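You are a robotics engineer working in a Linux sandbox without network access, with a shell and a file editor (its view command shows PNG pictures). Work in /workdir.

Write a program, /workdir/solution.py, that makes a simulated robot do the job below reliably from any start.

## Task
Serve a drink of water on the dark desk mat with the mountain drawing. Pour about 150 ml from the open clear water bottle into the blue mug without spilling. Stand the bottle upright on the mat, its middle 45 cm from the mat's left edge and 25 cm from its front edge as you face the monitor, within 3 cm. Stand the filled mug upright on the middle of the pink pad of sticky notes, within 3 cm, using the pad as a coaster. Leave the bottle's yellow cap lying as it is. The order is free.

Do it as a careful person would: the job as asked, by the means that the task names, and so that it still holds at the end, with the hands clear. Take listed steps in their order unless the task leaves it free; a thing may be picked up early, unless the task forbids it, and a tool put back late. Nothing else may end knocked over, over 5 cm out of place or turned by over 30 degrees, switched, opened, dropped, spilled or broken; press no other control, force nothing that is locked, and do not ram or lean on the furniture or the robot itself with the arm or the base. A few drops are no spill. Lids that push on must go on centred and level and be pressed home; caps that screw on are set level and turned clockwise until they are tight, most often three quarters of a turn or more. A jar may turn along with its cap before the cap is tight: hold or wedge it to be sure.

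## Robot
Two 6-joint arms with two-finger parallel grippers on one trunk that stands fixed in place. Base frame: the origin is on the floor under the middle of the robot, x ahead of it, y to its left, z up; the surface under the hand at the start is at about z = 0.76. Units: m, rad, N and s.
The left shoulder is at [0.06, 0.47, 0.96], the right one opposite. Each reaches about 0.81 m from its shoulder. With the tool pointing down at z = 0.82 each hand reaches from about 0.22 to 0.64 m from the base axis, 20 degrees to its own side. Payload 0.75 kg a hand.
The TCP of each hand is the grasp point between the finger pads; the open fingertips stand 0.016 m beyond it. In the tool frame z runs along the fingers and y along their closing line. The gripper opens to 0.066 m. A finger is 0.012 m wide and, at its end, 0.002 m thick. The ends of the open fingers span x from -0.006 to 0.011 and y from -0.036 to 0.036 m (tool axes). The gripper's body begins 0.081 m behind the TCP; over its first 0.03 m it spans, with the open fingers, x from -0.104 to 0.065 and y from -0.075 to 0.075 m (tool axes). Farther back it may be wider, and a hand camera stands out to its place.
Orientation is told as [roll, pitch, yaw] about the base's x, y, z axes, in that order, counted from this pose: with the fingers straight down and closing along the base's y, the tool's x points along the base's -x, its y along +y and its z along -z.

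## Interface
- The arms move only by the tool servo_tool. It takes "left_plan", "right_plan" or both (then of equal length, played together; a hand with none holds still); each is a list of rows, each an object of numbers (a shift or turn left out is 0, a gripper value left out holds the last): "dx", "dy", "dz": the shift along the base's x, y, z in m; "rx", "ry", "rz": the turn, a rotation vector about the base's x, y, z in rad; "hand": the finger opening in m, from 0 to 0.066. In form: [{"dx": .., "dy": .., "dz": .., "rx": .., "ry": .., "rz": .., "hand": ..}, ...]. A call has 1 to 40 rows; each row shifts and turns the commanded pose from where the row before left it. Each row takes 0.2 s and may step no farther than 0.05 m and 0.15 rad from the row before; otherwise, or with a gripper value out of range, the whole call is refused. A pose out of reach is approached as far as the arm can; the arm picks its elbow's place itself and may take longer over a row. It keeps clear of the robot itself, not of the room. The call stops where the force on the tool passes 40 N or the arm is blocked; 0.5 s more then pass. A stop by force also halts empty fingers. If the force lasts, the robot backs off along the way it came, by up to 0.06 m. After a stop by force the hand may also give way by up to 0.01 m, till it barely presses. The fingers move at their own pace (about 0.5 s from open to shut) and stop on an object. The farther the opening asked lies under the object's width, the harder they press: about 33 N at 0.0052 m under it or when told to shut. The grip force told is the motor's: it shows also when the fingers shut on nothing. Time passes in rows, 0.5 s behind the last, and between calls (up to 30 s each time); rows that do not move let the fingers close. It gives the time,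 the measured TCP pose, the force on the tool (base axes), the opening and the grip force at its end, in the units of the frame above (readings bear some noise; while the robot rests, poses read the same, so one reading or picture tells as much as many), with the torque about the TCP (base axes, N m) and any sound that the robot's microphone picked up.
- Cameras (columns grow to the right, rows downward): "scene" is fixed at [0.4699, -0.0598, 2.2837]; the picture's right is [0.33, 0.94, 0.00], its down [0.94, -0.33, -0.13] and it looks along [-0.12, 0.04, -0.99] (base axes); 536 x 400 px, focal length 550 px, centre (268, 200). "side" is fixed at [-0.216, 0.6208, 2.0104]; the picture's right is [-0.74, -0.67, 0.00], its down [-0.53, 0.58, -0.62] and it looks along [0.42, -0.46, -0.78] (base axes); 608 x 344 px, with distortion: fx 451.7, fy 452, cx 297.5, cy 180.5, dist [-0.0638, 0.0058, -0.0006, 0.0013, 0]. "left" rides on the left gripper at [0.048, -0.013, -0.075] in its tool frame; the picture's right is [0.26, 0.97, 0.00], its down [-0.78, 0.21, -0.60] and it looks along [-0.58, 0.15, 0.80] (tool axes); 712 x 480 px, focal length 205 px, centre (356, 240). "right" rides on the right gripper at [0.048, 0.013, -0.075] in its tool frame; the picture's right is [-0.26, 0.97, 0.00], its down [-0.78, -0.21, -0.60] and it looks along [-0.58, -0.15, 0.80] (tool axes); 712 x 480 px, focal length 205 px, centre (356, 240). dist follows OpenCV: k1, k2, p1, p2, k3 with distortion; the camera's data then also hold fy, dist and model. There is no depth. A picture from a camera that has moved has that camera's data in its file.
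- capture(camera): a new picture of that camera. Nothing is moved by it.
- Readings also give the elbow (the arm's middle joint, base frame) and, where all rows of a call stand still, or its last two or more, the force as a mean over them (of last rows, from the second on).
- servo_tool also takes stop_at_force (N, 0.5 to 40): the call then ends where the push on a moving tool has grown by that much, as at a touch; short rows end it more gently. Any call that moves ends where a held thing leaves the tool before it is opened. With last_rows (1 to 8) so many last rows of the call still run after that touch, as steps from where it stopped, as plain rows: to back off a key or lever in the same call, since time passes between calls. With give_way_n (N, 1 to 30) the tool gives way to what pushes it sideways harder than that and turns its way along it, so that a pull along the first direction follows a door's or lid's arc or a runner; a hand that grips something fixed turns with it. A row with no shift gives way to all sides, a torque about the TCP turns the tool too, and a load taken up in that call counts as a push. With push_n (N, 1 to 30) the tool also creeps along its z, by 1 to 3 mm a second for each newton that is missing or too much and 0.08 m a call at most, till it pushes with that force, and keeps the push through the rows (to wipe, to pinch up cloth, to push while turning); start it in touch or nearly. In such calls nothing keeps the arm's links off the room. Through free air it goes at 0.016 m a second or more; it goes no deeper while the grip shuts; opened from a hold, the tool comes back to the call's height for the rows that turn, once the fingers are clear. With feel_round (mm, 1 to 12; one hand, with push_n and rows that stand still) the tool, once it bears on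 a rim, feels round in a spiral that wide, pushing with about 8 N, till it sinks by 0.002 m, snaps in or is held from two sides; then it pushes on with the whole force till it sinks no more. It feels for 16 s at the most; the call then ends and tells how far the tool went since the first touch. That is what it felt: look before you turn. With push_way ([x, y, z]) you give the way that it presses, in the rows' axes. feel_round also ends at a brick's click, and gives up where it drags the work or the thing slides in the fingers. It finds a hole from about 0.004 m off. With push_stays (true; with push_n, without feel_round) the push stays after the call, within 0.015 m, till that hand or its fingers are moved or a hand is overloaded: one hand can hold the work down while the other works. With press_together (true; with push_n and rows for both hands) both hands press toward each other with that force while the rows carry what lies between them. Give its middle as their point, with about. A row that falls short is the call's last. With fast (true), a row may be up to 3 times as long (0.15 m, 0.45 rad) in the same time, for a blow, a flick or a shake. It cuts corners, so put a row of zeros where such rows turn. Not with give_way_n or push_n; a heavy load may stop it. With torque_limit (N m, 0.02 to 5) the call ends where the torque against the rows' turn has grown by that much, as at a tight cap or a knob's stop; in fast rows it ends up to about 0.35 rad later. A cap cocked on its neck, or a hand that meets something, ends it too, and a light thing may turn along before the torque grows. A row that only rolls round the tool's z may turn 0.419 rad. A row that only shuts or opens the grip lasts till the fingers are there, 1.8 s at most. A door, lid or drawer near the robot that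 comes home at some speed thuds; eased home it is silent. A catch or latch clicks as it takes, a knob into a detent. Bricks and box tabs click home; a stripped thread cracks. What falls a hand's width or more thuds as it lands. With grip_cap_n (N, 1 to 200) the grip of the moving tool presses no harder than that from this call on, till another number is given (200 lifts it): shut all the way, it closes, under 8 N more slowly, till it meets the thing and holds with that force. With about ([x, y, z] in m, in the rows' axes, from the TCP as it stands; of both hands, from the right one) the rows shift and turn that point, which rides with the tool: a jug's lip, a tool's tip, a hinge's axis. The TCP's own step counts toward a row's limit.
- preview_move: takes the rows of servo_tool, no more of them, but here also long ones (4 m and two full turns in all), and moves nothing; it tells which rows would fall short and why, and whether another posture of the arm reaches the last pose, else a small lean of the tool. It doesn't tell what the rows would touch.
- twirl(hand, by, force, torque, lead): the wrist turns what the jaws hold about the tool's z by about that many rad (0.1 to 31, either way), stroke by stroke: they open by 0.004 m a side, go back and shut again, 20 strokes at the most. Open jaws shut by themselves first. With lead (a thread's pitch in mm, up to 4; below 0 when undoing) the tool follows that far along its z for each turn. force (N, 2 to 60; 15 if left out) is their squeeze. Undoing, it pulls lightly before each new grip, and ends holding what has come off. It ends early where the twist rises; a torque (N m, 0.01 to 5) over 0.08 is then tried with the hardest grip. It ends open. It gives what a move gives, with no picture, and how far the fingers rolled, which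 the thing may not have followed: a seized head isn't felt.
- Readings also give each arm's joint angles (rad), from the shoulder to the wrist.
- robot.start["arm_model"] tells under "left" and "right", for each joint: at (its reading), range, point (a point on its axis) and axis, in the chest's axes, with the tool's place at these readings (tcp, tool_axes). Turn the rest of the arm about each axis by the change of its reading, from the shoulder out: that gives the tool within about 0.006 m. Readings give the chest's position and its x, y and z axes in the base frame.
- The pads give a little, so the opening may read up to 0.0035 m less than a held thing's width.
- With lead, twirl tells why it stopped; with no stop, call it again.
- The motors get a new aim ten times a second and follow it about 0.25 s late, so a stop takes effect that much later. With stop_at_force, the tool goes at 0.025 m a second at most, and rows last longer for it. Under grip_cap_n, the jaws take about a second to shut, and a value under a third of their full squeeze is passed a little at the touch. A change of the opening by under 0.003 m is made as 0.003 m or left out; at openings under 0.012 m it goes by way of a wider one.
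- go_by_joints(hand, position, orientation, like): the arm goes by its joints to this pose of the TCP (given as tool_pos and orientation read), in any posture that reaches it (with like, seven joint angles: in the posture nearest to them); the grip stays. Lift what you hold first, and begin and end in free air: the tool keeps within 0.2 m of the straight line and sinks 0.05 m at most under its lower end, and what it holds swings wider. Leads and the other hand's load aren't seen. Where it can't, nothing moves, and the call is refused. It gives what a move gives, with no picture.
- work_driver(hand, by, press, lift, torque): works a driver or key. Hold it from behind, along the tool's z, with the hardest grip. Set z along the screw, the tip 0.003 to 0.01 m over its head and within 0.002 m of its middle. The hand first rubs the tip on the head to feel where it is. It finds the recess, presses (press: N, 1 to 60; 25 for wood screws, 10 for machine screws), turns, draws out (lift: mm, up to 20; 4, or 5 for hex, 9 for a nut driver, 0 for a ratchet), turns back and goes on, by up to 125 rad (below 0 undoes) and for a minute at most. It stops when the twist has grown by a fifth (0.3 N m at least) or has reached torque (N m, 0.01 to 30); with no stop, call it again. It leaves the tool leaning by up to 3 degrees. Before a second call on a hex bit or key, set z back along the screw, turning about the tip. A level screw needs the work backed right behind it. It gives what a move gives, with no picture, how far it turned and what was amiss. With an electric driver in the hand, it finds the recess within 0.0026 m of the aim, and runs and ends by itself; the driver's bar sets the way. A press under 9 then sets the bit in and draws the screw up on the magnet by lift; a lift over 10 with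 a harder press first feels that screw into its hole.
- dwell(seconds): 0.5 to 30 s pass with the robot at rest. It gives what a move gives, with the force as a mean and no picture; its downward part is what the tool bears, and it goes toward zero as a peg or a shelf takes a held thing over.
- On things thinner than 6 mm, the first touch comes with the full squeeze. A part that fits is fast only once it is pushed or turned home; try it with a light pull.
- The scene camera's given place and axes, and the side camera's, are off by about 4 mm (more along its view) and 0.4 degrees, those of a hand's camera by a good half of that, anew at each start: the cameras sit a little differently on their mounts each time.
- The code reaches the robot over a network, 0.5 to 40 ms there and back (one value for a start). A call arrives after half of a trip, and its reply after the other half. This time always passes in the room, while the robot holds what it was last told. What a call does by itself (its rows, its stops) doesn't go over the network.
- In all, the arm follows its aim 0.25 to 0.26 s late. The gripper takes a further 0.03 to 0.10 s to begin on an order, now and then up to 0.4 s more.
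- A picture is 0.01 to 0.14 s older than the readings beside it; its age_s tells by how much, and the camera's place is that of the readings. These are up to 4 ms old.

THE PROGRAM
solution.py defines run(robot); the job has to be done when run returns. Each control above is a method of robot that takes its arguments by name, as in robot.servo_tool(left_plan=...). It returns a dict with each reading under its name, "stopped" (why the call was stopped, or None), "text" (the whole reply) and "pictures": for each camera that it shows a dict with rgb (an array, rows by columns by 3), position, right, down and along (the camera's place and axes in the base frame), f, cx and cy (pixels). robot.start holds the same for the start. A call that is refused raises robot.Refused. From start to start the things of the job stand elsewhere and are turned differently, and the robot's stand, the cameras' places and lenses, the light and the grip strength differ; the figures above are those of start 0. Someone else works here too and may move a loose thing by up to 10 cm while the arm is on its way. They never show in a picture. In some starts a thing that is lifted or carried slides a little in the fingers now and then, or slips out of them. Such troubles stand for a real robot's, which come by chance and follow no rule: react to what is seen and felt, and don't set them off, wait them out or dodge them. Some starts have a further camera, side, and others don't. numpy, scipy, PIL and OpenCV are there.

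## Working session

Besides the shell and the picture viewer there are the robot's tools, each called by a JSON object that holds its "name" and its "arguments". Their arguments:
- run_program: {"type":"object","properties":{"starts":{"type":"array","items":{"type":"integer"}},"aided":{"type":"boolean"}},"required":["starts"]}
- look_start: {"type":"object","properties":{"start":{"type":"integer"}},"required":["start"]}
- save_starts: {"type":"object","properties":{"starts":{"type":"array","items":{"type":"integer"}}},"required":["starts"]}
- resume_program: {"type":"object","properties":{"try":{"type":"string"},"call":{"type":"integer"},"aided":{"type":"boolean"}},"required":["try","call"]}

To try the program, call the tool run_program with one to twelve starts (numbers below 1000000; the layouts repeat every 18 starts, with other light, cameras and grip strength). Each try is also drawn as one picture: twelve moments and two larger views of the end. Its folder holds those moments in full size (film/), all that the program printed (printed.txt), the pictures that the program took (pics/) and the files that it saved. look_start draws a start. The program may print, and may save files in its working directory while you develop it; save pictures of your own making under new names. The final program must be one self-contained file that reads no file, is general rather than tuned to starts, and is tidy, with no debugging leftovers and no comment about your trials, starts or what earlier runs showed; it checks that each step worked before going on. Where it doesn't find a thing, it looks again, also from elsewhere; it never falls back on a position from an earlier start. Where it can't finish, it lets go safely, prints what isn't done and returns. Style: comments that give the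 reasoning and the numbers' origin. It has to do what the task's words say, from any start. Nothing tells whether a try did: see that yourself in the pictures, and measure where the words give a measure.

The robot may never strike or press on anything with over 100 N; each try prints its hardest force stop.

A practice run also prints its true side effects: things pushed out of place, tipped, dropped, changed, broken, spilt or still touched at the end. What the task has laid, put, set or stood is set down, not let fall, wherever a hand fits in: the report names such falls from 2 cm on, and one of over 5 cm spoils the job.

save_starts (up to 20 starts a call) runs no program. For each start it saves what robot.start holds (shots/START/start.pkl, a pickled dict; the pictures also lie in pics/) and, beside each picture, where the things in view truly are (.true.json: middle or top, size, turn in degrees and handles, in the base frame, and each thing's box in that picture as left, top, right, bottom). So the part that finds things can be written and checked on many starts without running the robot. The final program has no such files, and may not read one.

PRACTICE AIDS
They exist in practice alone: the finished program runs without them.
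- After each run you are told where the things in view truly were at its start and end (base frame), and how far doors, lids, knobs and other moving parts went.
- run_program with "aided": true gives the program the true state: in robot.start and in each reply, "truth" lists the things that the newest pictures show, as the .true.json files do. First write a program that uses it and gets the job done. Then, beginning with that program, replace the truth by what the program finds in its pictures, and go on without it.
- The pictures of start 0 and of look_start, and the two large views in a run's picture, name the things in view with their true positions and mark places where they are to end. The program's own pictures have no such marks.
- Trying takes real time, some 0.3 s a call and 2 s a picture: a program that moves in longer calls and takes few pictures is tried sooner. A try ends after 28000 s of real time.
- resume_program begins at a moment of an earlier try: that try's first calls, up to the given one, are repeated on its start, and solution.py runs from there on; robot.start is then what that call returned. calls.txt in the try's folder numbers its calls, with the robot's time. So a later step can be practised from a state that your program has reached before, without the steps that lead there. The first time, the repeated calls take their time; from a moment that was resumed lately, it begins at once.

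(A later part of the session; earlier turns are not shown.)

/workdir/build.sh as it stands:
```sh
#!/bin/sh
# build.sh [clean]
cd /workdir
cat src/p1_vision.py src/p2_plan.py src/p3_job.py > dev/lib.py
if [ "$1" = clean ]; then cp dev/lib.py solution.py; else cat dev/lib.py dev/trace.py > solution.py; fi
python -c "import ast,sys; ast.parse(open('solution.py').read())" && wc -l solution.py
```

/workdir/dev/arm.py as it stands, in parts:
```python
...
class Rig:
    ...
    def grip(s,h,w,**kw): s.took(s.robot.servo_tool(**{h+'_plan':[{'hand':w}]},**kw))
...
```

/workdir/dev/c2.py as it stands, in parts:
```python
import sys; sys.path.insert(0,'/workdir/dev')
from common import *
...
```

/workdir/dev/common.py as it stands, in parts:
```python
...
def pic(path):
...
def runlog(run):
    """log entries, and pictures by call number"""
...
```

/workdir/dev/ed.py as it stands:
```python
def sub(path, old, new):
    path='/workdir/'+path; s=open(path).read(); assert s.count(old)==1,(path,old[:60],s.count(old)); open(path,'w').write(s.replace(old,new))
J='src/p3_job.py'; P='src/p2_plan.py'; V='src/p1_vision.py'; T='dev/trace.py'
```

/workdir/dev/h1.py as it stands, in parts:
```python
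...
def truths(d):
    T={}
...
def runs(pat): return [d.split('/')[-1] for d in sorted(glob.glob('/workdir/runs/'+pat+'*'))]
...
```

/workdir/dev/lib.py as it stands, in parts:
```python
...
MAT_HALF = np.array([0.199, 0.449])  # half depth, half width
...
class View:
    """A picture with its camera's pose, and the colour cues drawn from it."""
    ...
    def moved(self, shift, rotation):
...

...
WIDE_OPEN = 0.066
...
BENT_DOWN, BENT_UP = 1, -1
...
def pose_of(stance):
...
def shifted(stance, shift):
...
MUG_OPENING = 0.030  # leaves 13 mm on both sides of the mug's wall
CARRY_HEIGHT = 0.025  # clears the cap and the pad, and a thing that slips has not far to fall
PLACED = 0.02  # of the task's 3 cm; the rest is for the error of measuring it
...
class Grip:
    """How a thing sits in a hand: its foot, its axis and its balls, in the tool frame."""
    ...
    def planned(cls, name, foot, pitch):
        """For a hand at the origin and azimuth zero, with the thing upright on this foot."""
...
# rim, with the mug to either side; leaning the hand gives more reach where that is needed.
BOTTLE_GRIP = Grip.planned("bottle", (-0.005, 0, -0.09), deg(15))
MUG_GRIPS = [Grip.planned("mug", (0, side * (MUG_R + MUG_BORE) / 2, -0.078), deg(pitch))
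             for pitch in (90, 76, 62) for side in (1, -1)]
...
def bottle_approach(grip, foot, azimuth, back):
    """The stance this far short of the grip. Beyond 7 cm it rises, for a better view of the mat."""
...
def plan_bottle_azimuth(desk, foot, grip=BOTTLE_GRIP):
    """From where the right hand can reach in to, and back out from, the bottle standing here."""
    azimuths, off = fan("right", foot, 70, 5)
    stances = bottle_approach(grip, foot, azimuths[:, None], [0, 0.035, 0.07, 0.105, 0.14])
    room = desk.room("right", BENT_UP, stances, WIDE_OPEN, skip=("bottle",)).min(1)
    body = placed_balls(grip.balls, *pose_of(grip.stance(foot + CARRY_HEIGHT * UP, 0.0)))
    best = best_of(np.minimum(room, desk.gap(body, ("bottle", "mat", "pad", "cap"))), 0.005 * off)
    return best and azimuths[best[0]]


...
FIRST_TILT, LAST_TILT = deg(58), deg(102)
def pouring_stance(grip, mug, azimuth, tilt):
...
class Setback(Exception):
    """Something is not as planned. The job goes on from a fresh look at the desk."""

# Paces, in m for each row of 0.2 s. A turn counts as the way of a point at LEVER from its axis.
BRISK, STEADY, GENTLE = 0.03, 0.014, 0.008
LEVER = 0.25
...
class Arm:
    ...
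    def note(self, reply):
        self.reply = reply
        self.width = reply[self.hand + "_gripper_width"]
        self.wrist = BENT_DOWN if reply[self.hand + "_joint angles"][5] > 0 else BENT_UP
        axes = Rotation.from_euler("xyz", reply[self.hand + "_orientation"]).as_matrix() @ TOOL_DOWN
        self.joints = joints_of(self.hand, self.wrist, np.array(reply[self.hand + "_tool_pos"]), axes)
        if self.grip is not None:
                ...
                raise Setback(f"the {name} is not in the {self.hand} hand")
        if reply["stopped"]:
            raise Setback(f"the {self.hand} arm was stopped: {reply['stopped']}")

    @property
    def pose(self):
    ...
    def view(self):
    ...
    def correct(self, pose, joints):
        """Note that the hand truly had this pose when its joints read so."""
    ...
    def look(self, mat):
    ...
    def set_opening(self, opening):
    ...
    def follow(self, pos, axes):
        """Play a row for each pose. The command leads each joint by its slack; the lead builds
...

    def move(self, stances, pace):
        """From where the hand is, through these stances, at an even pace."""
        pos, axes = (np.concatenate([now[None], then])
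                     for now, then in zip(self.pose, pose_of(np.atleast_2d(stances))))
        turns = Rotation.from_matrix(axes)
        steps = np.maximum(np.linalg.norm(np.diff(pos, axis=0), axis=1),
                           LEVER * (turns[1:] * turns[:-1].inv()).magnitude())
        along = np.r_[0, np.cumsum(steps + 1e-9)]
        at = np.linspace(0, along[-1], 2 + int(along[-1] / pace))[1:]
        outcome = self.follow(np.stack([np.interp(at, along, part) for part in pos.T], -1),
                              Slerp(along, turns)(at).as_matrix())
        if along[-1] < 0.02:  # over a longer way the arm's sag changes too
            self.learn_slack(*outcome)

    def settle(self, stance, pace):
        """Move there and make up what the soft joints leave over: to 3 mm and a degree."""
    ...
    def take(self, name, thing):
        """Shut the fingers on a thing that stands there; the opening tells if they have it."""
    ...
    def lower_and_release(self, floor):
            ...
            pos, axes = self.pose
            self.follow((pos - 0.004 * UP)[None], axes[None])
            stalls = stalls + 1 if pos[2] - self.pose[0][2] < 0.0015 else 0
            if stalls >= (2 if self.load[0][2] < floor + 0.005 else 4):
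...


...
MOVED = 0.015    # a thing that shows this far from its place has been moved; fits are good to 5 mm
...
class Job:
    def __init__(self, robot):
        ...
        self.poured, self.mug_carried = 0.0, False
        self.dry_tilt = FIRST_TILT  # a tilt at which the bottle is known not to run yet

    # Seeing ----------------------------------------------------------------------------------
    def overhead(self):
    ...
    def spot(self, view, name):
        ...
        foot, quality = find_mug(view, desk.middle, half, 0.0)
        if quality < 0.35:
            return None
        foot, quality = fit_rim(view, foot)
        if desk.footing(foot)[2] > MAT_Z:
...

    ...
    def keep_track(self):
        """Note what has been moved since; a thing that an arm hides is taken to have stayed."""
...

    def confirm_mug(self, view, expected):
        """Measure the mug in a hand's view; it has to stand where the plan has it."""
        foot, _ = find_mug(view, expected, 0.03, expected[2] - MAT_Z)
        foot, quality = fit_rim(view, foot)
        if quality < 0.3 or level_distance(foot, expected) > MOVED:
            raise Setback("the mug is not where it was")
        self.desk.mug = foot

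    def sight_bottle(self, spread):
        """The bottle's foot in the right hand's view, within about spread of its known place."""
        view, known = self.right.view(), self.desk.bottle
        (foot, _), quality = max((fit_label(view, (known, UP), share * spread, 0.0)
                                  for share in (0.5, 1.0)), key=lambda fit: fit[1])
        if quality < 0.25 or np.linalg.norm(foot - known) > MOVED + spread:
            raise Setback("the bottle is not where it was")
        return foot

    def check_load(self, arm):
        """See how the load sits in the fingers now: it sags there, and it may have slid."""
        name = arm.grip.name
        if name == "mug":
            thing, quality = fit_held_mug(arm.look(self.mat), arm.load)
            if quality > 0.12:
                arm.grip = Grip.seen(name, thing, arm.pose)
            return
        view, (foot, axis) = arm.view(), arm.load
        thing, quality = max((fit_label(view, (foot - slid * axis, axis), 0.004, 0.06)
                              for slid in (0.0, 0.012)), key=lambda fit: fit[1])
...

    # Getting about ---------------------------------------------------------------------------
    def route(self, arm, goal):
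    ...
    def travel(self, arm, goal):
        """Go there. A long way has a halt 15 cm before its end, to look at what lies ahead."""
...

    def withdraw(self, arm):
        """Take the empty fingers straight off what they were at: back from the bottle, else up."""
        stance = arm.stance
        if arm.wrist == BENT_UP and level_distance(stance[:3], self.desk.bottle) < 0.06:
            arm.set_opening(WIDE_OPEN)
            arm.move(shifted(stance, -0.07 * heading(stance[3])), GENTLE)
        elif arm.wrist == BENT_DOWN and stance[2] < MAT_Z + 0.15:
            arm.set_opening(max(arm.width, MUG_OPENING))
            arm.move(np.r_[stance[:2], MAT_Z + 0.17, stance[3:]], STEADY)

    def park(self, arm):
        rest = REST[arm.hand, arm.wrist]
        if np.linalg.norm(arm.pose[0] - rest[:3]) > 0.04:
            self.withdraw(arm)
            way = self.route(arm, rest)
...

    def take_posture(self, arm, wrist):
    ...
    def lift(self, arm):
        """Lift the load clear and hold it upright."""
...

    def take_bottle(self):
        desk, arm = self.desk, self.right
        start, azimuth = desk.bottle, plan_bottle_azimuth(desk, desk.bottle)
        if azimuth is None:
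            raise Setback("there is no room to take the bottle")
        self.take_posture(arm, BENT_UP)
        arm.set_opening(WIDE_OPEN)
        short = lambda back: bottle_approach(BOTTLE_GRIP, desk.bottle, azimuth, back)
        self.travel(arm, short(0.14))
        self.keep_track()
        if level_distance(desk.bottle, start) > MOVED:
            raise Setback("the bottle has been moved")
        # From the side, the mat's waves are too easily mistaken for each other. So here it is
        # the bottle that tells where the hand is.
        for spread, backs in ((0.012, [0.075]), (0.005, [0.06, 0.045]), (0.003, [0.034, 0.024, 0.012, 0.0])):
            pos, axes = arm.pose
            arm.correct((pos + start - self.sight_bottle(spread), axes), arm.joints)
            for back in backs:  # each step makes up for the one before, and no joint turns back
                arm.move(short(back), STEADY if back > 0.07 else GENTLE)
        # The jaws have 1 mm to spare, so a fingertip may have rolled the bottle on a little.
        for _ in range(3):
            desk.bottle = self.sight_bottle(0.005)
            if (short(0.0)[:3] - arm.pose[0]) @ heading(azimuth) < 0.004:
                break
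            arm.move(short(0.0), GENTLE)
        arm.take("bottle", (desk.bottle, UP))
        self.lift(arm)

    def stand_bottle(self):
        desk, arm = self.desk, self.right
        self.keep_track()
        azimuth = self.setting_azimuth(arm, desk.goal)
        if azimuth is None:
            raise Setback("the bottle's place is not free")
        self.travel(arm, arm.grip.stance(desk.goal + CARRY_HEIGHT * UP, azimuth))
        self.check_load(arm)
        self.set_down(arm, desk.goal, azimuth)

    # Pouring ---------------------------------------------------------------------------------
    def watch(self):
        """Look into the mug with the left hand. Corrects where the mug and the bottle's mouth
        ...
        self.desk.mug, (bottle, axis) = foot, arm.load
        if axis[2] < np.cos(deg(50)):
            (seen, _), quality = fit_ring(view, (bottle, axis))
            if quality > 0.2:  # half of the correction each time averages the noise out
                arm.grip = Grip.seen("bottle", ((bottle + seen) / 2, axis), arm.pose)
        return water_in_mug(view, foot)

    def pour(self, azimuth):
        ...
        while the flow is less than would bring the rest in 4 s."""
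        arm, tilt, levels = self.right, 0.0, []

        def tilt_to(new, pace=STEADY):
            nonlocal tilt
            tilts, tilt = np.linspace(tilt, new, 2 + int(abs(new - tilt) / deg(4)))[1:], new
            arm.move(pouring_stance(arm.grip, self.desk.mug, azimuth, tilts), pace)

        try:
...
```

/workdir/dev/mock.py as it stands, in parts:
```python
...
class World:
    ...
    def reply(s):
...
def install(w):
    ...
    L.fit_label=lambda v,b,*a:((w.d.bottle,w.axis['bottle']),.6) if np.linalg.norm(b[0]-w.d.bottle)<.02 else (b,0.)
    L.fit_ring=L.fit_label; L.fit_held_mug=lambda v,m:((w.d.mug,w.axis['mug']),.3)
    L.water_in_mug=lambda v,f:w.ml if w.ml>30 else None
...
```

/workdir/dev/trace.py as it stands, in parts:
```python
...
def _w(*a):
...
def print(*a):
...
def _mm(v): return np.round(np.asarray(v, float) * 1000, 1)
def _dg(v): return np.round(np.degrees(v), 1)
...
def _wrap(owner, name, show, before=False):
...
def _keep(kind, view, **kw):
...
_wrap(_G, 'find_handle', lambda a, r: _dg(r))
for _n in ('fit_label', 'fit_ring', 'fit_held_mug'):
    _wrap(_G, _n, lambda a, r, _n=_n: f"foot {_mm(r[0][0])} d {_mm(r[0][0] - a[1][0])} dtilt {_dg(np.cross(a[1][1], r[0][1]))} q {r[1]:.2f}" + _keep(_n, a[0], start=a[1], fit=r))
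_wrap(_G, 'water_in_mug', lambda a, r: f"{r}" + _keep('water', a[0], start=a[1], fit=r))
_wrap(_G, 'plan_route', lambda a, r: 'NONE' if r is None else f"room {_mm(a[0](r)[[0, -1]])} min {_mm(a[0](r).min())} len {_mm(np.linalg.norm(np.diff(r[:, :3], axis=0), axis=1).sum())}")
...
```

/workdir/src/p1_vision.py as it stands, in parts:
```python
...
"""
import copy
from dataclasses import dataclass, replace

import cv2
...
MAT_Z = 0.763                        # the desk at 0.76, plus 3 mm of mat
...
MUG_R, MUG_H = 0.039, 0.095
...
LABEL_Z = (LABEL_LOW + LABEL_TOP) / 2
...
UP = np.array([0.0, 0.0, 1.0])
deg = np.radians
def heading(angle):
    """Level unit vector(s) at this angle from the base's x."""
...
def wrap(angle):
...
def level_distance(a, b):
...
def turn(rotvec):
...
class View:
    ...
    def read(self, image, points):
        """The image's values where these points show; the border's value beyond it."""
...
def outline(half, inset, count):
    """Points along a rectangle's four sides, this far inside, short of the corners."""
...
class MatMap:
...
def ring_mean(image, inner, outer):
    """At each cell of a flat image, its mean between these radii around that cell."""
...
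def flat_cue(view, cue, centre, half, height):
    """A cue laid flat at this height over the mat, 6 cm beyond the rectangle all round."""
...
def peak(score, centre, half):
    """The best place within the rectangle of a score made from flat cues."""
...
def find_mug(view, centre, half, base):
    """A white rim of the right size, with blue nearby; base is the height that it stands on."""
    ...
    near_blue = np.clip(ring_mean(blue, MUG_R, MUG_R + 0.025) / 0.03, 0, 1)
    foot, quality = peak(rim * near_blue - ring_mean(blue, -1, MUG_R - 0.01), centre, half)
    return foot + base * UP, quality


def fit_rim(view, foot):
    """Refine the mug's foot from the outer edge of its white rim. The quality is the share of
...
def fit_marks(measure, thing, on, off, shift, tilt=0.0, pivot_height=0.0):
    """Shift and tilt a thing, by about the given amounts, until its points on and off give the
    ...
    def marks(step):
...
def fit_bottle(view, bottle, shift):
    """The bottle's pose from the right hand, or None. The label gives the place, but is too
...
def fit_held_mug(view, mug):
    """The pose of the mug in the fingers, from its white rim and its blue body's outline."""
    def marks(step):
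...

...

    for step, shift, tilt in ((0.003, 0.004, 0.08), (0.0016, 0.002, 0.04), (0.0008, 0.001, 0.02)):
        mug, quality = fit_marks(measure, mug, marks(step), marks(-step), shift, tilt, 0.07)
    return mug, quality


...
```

```bash
cd /workdir && cat > /tmp/e2.py <<'EOF'
import sys; sys.path.insert(0,'/workdir/dev')
from ed import *
sub(V,"import copy\n","import copy\nfrom contextlib import suppress\n")
sub(V,'''    foot, quality = peak(rim * near_blue - ring_mean(blue, -1, MUG_R - 0.01), centre, half)
''','''    # The inside is white, which tells the mug from the pad, as bright and of much the same size.
    coloured = blue + flat_cue(view, view.pink, centre, half, base + MUG_H) ** 2
    foot, quality = peak(rim * near_blue - ring_mean(coloured, -1, MUG_R - 0.01), centre, half)
''')
sub(J,'''# Paces, in m''','''class ForceStop(Setback):
    """A move has ended at the force limit."""


# Paces, in m''')
sub(J,'''        if reply["stopped"]:
            raise Setback(f"the {self.hand} arm was stopped: {reply['stopped']}")
''','''        if why := reply["stopped"]:
            self.lead = np.zeros(6)  # a stop resets the command to where the arm is
            raise (ForceStop if "force" in why else Setback)(why)
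''')
sub(J,'''    def move(self, stances, pace):
        """From where the hand is, through these stances, at an even pace."""
        pos, axes = (np.concatenate([now[None], then])
                     for now, then in zip(self.pose, pose_of(np.atleast_2d(stances))))
''','''    def move(self, stances, pace):
        """From where the hand is, through these stances. With the arm stretched out, friction
        alone may read as 40 N, so only a second stop is taken for an obstacle."""
        stances = np.atleast_2d(stances)
        try:
            self.glide(stances, pace)
        except ForceStop:
            away = np.c_[stances[:, :3] - self.stance[:3], LEVER * wrap(stances - self.stance)[:, 3:]]
            self.glide(stances[np.linalg.norm(away, axis=1).argmin():], min(pace, STEADY))

    def glide(self, stances, pace):
        """Cut the way through these stances into rows of an even pace, and play them."""
        pos, axes = (np.concatenate([now[None], then])
                     for now, then in zip(self.pose, pose_of(stances)))
''')
sub(J,'''            self.follow((pos - 0.004 * UP)[None], axes[None])
''','''            with suppress(ForceStop):
                self.follow((pos - 0.004 * UP)[None], axes[None])
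''')
s=open('/workdir/'+J).read()
a=s.index('    def confirm_mug'); b=s.index('    # Getting about')
s=s[:a]+'''    def confirm_mug(self, view, expected):
        """Measure the mug in a hand's view; it has to stand where the plan has it."""
        found, _ = find_mug(view, expected, 0.03, expected[2] - MAT_Z)
        foot, quality = max((fit_rim(view, start) for start in (found, self.desk.mug)),
                            key=lambda fit: fit[1])
        if quality < 0.3 or level_distance(foot, expected) > MOVED:
            raise Setback("the mug is not where it was")
        self.desk.mug = foot

    def sight_bottle(self, spread):
        """The bottle's pose in the right hand's view, within about spread of its known place."""
        known = self.desk.bottle
        bottle = fit_bottle(self.right.view(), (known, UP), spread)
        if bottle is None or np.linalg.norm(bottle[0] - known) > MOVED + spread:
            raise Setback("the bottle is not where it was")
        return bottle

    def check_load(self, arm):
        """See how the load sits in the fingers now: it sags there, and it may have slid."""
        if arm.grip.name == "mug":
            thing = fit_held_mug(arm.look(self.mat), arm.load)
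        else:
            thing = fit_bottle(arm.view(), arm.load, 0.005)
        if thing is not None:
            arm.grip = Grip.seen(arm.grip.name, thing, arm.pose)

'''+s[b:]
a=s.index('    def withdraw'); b=s.index('    def park')
s=s[:a]+'''    def withdraw(self, arm):
        """Take the empty fingers off what they were at. They leave the bottle upward, where it
        narrows: a finger that is drawn back along its side rolls it out of place."""
        stance = arm.stance
        if arm.wrist == BENT_UP and level_distance(stance[:3], self.desk.bottle) < 0.06:
            arm.set_opening(WIDE_OPEN)
            above = np.r_[stance[:2], max(stance[2], MAT_Z + GRIP_HEIGHT + OFF_BOTTLE), stance[3:]]
            arm.move(above, GENTLE)
            arm.move(shifted(above, -OFF_BOTTLE * heading(stance[3])), STEADY)
        elif arm.wrist == BENT_DOWN and stance[2] < MAT_Z + 0.15:
            arm.set_opening(max(arm.width, MUG_OPENING))
            arm.move(np.r_[stance[:2], MAT_Z + 0.17, stance[3:]], STEADY)

'''+s[b:]
a=s.index('    def take_bottle'); b=s.index('    def stand_bottle')
s=s[:a]+'''    def take_bottle(self):
        desk, arm = self.desk, self.right
        start, azimuth = desk.bottle, plan_bottle_azimuth(desk, desk.bottle)
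        if azimuth is None:
            raise Setback("there is no room to take the bottle")
        self.take_posture(arm, BENT_UP)
        arm.set_opening(WIDE_OPEN)
        self.travel(arm, bottle_approach(BOTTLE_GRIP, start, azimuth, 0.14))
        self.keep_track()
        if level_distance(desk.bottle, start) > MOVED:
            raise Setback("the bottle has been moved")
        self.line_up_with_bottle(azimuth)
        arm.take("bottle", self.reach_round_bottle(azimuth))
        self.lift(arm)

    def line_up_with_bottle(self, azimuth):
        """Bring the fingertips to either side of the bottle, just short of touching it. From the
        side, the mat's waves are too easily mistaken for each other, so here it is the bottle
        that tells where the hand is, and how it leans."""
        arm, foot = self.right, self.desk.bottle
        for step, back in enumerate((0.075, 0.048, 0.035, 0.034, 0.033, 0.032, 0.031)):
            seen, axis = self.sight_bottle(0.012 if step == 0 else 0.004)
            (pos, axes), upright = arm.pose, turn(np.cross(axis, UP))
            arm.correct((foot + upright @ (pos - seen), upright @ axes), arm.joints)
            stance = bottle_approach(BOTTLE_GRIP, foot, azimuth, back)
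            aside = (arm.pose[0] - stance[:3]) @ heading(azimuth + np.pi / 2)
            if step > 2 and abs(aside) < 0.001:  # what the jaws have to spare on each side
                return
            arm.move(stance, STEADY if step == 0 else GENTLE)

    def reach_round_bottle(self, azimuth):
        """Slide the fingers in, and return the bottle's pose. A finger that brushes the bottle
        rolls it on or makes it lean; aiming at its foot follows it and lets it stand up."""
        desk, arm = self.desk, self.right
        for back in (0.021, 0.010, 0.0, 0.0, 0.0, 0.0):
            arm.move(bottle_approach(BOTTLE_GRIP, desk.bottle, azimuth, back), GENTLE)
            foot, axis = self.sight_bottle(0.004)
            upright = axis[2] > np.cos(deg(1.5))  # the tilt is measured to half a degree
            desk.bottle = foot + LABEL_Z * (axis - UP) if upright else foot
            to_go = (BOTTLE_GRIP.stance(desk.bottle, azimuth)[:3] - arm.pose[0]) @ heading(azimuth)
            if upright and to_go < 0.004:
                break
        return foot, axis

'''+s[b:]
open('/workdir/'+J,'w').write(s)
sub(V,'''        mug, quality = fit_marks(measure, mug, marks(step), marks(-step), shift, tilt, 0.07)
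    return mug, quality
''','''        mug, quality = fit_marks(measure, mug, marks(step), marks(-step), shift, tilt, 0.07)
    return mug if quality > 0.35 else None
''')
sub(V,'''"""The pose of the mug in the fingers, from its white rim and its blue body's outline."""''','''"""The pose of the mug in the fingers, from its white rim and its blue outline, or None."""''')
sub(J,'''        if axis[2] < np.cos(deg(50)):
            (seen, _), quality = fit_ring(view, (bottle, axis))
            if quality > 0.2:  # half of the correction each time averages the noise out
                arm.grip = Grip.seen("bottle", ((bottle + seen) / 2, axis), arm.pose)
''','''        if axis[2] < np.cos(deg(50)):
            expected = bottle + self.mouth_error
            (seen, _), quality = fit_ring(view, (expected, axis), 0.006, 0.0)
            if quality > 0.2:  # half of the correction each time averages the noise out
                self.mouth_error += (seen - expected) / 2
''')
sub(J,'''            arm.move(pouring_stance(arm.grip, self.desk.mug, azimuth, tilts), pace)
''','''            aim = self.desk.mug - self.mouth_error * np.minimum(tilts / FIRST_TILT, 1)[:, None]
            arm.move(pouring_stance(arm.grip, aim, azimuth, tilts), pace)
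''')
sub(J,'''        arm, tilt, levels = self.right, 0.0, []
''','''        arm, tilt, levels = self.right, 0.0, []
        self.mouth_error = np.zeros(3)
''')
sub(J,'''        self.dry_tilt = FIRST_TILT  # a tilt at which the bottle is known not to run yet
''','''        self.dry_tilt = FIRST_TILT  # a tilt at which the bottle is known not to run yet
        self.mouth_error = np.zeros(3)  # where the left hand sees its mouth, less where it should be
''')
sub(P,'''BOTTLE_GRIP = Grip.planned("bottle", (-0.005, 0, -0.09), deg(15))
''','''GRIP_HEIGHT = 0.09
BOTTLE_GRIP = Grip.planned("bottle", (-0.005, 0.0008, -GRIP_HEIGHT), deg(15))
OFF_BOTTLE = 0.07  # this far up from the grip, and then back, the fingers are clear of it
''')
sub(P,'''    stances = bottle_approach(grip, foot, azimuths[:, None], [0, 0.035, 0.07, 0.105, 0.14])
    room = desk.room("right", BENT_UP, stances, WIDE_OPEN, skip=("bottle",)).min(1)
''','''    way_in = bottle_approach(grip, foot, azimuths[:, None], [0, 0.035, 0.07, 0.105, 0.14])
    way_out = bottle_approach(grip, foot + OFF_BOTTLE * UP, azimuths[:, None], [0, OFF_BOTTLE])
    stances = np.concatenate([way_in, way_out], 1)
    room = desk.room("right", BENT_UP, stances, WIDE_OPEN, skip=("bottle",)).min(1)
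''')
sub(P,"CARRY_HEIGHT = 0.025 ","CARRY_HEIGHT = 0.03 ")
sub(T,'''for _n in ('fit_label', 'fit_ring', 'fit_held_mug'):
    _wrap(_G, _n, lambda a, r, _n=_n: f"foot {_mm(r[0][0])} d {_mm(r[0][0] - a[1][0])} dtilt {_dg(np.cross(a[1][1], r[0][1]))} q {r[1]:.2f}" + _keep(_n, a[0], start=a[1], fit=r))
''','''def _fm(a, r): _S['q'] = r[1]; return r
_fm0 = fit_marks; fit_marks = lambda *a: _fm(a, _fm0(*a))
_fl0 = fit_label
def fit_label(*a):
    r = _fl0(*a); _S['ql'] = r[1]; return r
_fr0 = fit_ring
def fit_ring(*a):
    r = _fr0(*a); _S['qr'] = r[1]
    if a[2]: _w('  fit_ring', f"d {_mm(r[0][0] - a[1][0])} q {r[1]:.2f}", _keep('fit_ring', a[0], start=a[1], fit=r))
    return r
for _n in ('fit_bottle', 'fit_held_mug'):
    _wrap(_G, _n, lambda a, r, _n=_n: ('NONE' if r is None else f"foot {_mm(r[0])} dlabel {_mm(r[0] - a[1][0] + .09 * (r[1] - a[1][1]))} lean {_dg(r[1][:2])}") + (f" q {_S['ql']:.2f}/{_S['qr']:.2f}" if _n == 'fit_bottle' else f" q {_S['q']:.2f}") + _keep(_n, a[0], start=a[1], fit=r))
''')
sub('dev/mock.py',"L.fit_ring=L.fit_label; L.fit_held_mug=lambda v,m:((w.d.mug,w.axis['mug']),.3)","L.fit_ring=L.fit_label; L.fit_held_mug=lambda v,m:(w.d.mug,w.axis['mug']); L.fit_bottle=lambda v,b,s:(w.d.bottle,w.axis['bottle']) if np.linalg.norm(b[0]-w.d.bottle)<.02 else None")
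EOF
python /tmp/e2.py && ./build.sh && cd dev && time python mock.py plain 1 2>&1 | tail -30
```

```text
1677 solution.py
0 OK  lm rb ml 151 fill 444 t 134 calls 81 pics 66 gap (0.011, 'right@107') jm 0.26 cpu 1
1 OK  lm rb ml 154 fill 468 t 132 calls 78 pics 65 gap (0.012, 'right@107') jm 0.27 cpu 1
2 OK  lm rb ml 153 fill 295 t 140 calls 86 pics 73 gap (0.011, 'right@88') jm 0.31 cpu 1
3 OK  lm rb ml 150 fill 329 t 141 calls 85 pics 71 gap (0.014, 'right@114') jm 0.26 cpu 1
4 OK  lm rb ml 150 fill 444 t 139 calls 80 pics 66 gap (0.013, 'right@126') jm 0.31 cpu 2
5 OK  lm rb ml 149 fill 400 t 135 calls 78 pics 66 gap (0.012, 'right@106') jm 0.25 cpu 2
6 OK  lm rb ml 150 fill 476 t 134 calls 78 pics 66 gap (0.014, 'right@105') jm 0.26 cpu 1
7 OK  lm rb ml 148 fill 403 t 132 calls 80 pics 66 gap (0.013, 'right@104') jm 0.28 cpu 2
8 OK  lm rb rm ml 151 fill 448 t 169 calls 96 pics 76 gap (0.011, 'right@107') jm 0.25 cpu 3
9 OK  lm rb rm ml 148 fill 380 t 166 calls 99 pics 76 gap (0.013, 'right@108') jm 0.30 cpu 2
10 OK  lm rb rm ml 148 fill 465 t 162 calls 93 pics 73 gap (0.013, 'right@90') jm 0.26 cpu 2
11 OK  lm rb ml 151 fill 294 t 148 calls 87 pics 74 gap (0.014, 'right@112') jm 0.28 cpu 3
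12 OK  rb lm ml 151 fill 286 t 146 calls 89 pics 75 gap (0.01, 'right@88') jm 0.20 cpu 1
13 OK  lm rb ml 149 fill 276 t 142 calls 85 pics 73 gap (0.014, 'right@109') jm 0.25 cpu 1
14 OK  lm rb ml 157 fill 420 t 133 calls 80 pics 67 gap (0.011, 'right@88') jm 0.30 cpu 2
15 OK  lm rb rm ml 149 fill 415 t 168 calls 99 pics 77 gap (0.013, 'right@107') jm 0.25 cpu 3
16 OK  rb rm ml 150 fill 298 t 142 calls 84 pics 73 gap (0.01, 'right@83') jm 0.25 cpu 3
17 OK  lm rb ml 153 fill 453 t 132 calls 78 pics 66 gap (0.012, 'right@106') jm 0.26 cpu 1
real	0m34.243s
user	0m32.635s
sys	0m1.744s
```

```bash
cd /workdir && cat > dev/h6.py <<'EOF'
# overhead finders against truth, on all scene pictures of runs
from h1 import *
import lib
for run in runs(sys.argv[1]):
    d,L,P=runlog(run+'/'); T=truths(d)
    txt=open(d+'/out.txt').read(); m=re.search(r'find_mat \[([^\]]*)\] (\S+) (\S+)',txt); mid=np.array(list(map(float,m[1].split())))/1000; he=float(m[3])/1000
    out=[]
    for n,f in P.items():
        if 'scene' not in f: continue
        v=View(pic(f)).moved(he*UP,np.eye(3)); t=T.get(n,{})
        foot,q=find_mug(v,mid,MAT_HALF+.03,0.); f2,q2=fit_rim(v,foot)
        e=level_distance(f2*1000,np.array(t['mug'][0])) if 'mug' in t else -1
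        pk=ring_mean(flat_cue(v,v.pink,foot,0.0,MUG_H)**2,-1,MUG_R-.01); pk=pk[pk.shape[0]//2,pk.shape[1]//2]
        out.append(f"{n}:{q:.2f}/{q2:.2f}/{e:.0f}/{pk:.2f}")
    print(run[4:],' '.join(out))
EOF
cd dev && python h6.py 007; python h6.py 006
```

```text
start1 3:0.94/0.74/21/0.00 6:0.94/0.77/21/0.00 9:0.93/0.76/21/0.00 20:0.34/0.39/19/0.00 22:0.25/0.46/22/0.00 33:0.77/0.78/21/0.00 36:0.76/0.74/21/0.00 42:0.50/0.63/21/0.00 44:0.50/0.60/21/0.00 62:0.49/0.61/21/0.00 139:0.50/0.64/21/0.00 151:0.77/0.78/21/0.00
start10 3:1.00/0.70/13/0.00 6:1.00/0.72/13/0.00 9:1.01/0.68/13/0.00 20:0.27/0.42/500/0.00 22:0.31/0.35/196/0.00 34:0.88/0.63/12/0.00 37:0.89/0.65/12/0.00 43:0.38/0.47/11/0.00 45:0.37/0.43/11/0.00 61:0.36/0.45/12/0.00 142:0.38/0.50/11/0.00 159:0.88/0.60/12/0.00 163:0.86/0.62/12/0.00 174:0.34/0.38/177/0.00 176:0.34/0.38/99/0.00 187:0.68/0.73/11/0.00
start12 3:1.01/0.57/24/0.00 6:1.01/0.58/24/0.00 8:1.01/0.57/24/0.00 14:0.81/0.60/23/0.00 16:0.80/0.60/23/0.00 32:0.81/0.63/23/0.00 35:0.80/0.60/24/0.00 111:0.80/0.62/23/0.00 126:0.99/0.56/24/0.00 129:0.99/0.61/24/0.00 140:0.48/0.47/26/0.00 142:0.30/0.48/29/0.00 144:0.20/0.43/32/0.00 156:0.74/0.78/28/0.00
start16 3:0.91/0.69/23/0.00 6:0.91/0.69/23/0.00 8:0.91/0.71/23/0.00 14:0.93/0.71/23/0.00 16:0.92/0.66/23/0.00 31:0.91/0.71/23/0.00 33:0.91/0.70/23/0.00 38:0.92/0.71/23/0.00 40:0.92/0.66/23/0.00 56:0.92/0.66/24/0.00 133:0.88/0.65/23/0.00 148:0.90/0.71/23/0.00 150:0.90/0.70/23/0.00 152:0.91/0.75/23/0.00 168:0.90/0.68/23/0.00 181:0.90/0.71/23/0.00 185:0.89/0.66/23/0.00 193:0.89/0.72/24/0.00 195:0.89/0.72/23/0.00 203:0.90/0.71/23/0.00 205:0.90/0.71/23/0.00 210:0.90/0.71/24/0.00 212:0.90/0.72/23/0.00 217:0.90/0.72/23/0.00 219:0.89/0.67/23/0.00 224:0.90/0.71/23/0.00 226:0.92/0.72/23/0.00 234:0.89/0.72/23/0.00 236:0.89/0.71/23/0.00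 244:0.89/0.68/23/0.00 246:0.89/0.68/23/0.00 255:0.90/0.71/24/0.00 257:0.89/0.70/24/0.00 262:0.89/0.67/24/0.00 263:0.90/0.73/23/0.00
start2 3:0.77/0.60/27/-0.00 6:0.76/0.64/27/0.00 9:0.77/0.60/27/-0.00 20:0.50/0.42/28/0.00 22:0.29/0.39/109/0.00 35:0.53/0.51/28/-0.00 38:0.54/0.45/28/-0.00 44:0.21/0.44/28/-0.00 46:0.18/0.40/28/-0.00 64:0.18/0.42/28/-0.00 131:0.11/0.43/28/-0.00 144:0.54/0.51/28/-0.00
start4 3:0.92/0.77/23/0.00 6:0.92/0.79/23/0.00 8:0.92/0.83/23/0.00 14:0.52/0.65/23/0.00 16:0.53/0.57/23/0.00 32:0.52/0.68/23/0.00 35:0.53/0.65/23/0.00 76:0.54/0.66/23/0.00 89:0.91/0.82/22/0.00 91:0.91/0.82/23/0.00 96:0.51/0.65/23/0.00 98:0.51/0.67/23/0.00 114:0.52/0.66/23/0.00 217:0.53/0.64/23/0.00 231:0.91/0.80/22/0.00 234:0.91/0.78/22/0.00 248:0.05/0.40/90/0.00 250:0.21/0.28/90/0.00 252:0.23/0.34/95/0.00 263:0.60/0.67/26/-0.00
start6 3:1.11/0.65/21/0.00 6:1.11/0.59/21/0.00 9:1.11/0.66/20/0.00 17:1.11/0.64/20/0.00 19:1.11/0.62/20/0.00 30:0.27/0.49/13/0.00 32:0.04/0.45/19/0.00 34:0.09/0.34/102/0.00 44:0.70/0.78/22/0.00 47:0.71/0.76/22/0.00 53:0.66/0.61/22/0.00 55:0.68/0.57/22/-0.00 71:0.69/0.59/22/-0.00 154:0.70/0.56/22/-0.00 168:0.75/0.77/22/0.00
start9 3:0.88/0.71/22/0.00 6:0.88/0.73/23/0.00 9:0.88/0.76/22/0.00 20:0.26/0.40/20/0.00 22:0.40/0.39/25/0.00 34:0.91/0.66/24/0.00 37:0.92/0.68/24/0.00 43:0.90/0.68/24/0.00 45:0.92/0.68/24/0.00 61:0.90/0.63/24/0.00 140:0.90/0.63/24/0.00 153:0.93/0.68/24/0.00 157:0.93/0.63/24/0.00 169:0.23/0.42/102/0.00 171:0.11/0.32/48/0.00 173:0.16/0.36/54/0.00 184:0.72/0.76/26/-0.00
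start3 3:1.02/0.66/17/0.00 8:1.02/0.61/17/0.00 11:1.02/0.66/17/0.00 23:0.34/0.47/9/0.00 25:0.32/0.42/12/0.00 27:0.02/0.38/15/-0.00 37:0.82/0.62/16/0.00 40:0.82/0.68/16/0.00 46:0.64/0.50/15/0.00 60:0.60/0.47/15/-0.00 127:0.60/0.47/15/0.00 138:0.83/0.63/15/-0.00
start8 3:0.83/0.53/25/0.00 8:0.83/0.54/25/0.00 11:0.83/0.51/25/0.00 27:0.10/0.30/93/0.00 29:0.23/0.46/86/0.00 43:1.06/0.63/23/0.00 46:1.05/0.57/23/0.00 52:0.35/0.53/22/0.00 63:1.06/0.61/23/0.00 65:1.05/0.63/23/0.00 73:1.06/0.62/23/0.00 75:1.05/0.62/23/0.00 93:0.33/0.57/23/0.00 96:0.34/0.57/23/0.00 178:0.29/0.59/23/0.00 191:1.05/0.66/23/0.00 195:1.04/0.62/23/0.00 207:0.37/0.44/55/0.00 209:0.20/0.47/27/0.00 211:0.26/0.43/34/0.00 222:0.71/0.73/27/-0.00
```

```bash
cd /workdir && ls shots | tr '\n' ' '; ls dev; python - <<'EOF'
import sys; sys.path.insert(0,'/workdir/dev')
from ed import *
sub(J,"        if quality < 0.35:\n            return None\n        foot, quality = fit_rim(view, foot)","        if quality < 0.42:\n            return None\n        foot, quality = fit_rim(view, foot)")
EOF
./build.sh
```

```text
0 1 10 11 12 13 14 15 16 17 2 3 4 5 6 7 8 9 arm.py
b1.py
b2.py
b3.py
c1.py
c2.py
common.py
e2.py
e3.py
ed.py
f1.py
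f2.py
f3.py
h1.py
h2.py
h3.py
h4.py
h5.py
h6.py
j1.py
kin.py
lib.py
m1.py
mock.py
p1.py
p2.py
reg.py
s1.py
show.py
show.sh
t1.py
t10.py
t2.py
t3.py
t4.py
t5.py
t6.py
t7.py
t8.py
t9.py
trace.py
v1.py
w1.py
1677 solution.py
```

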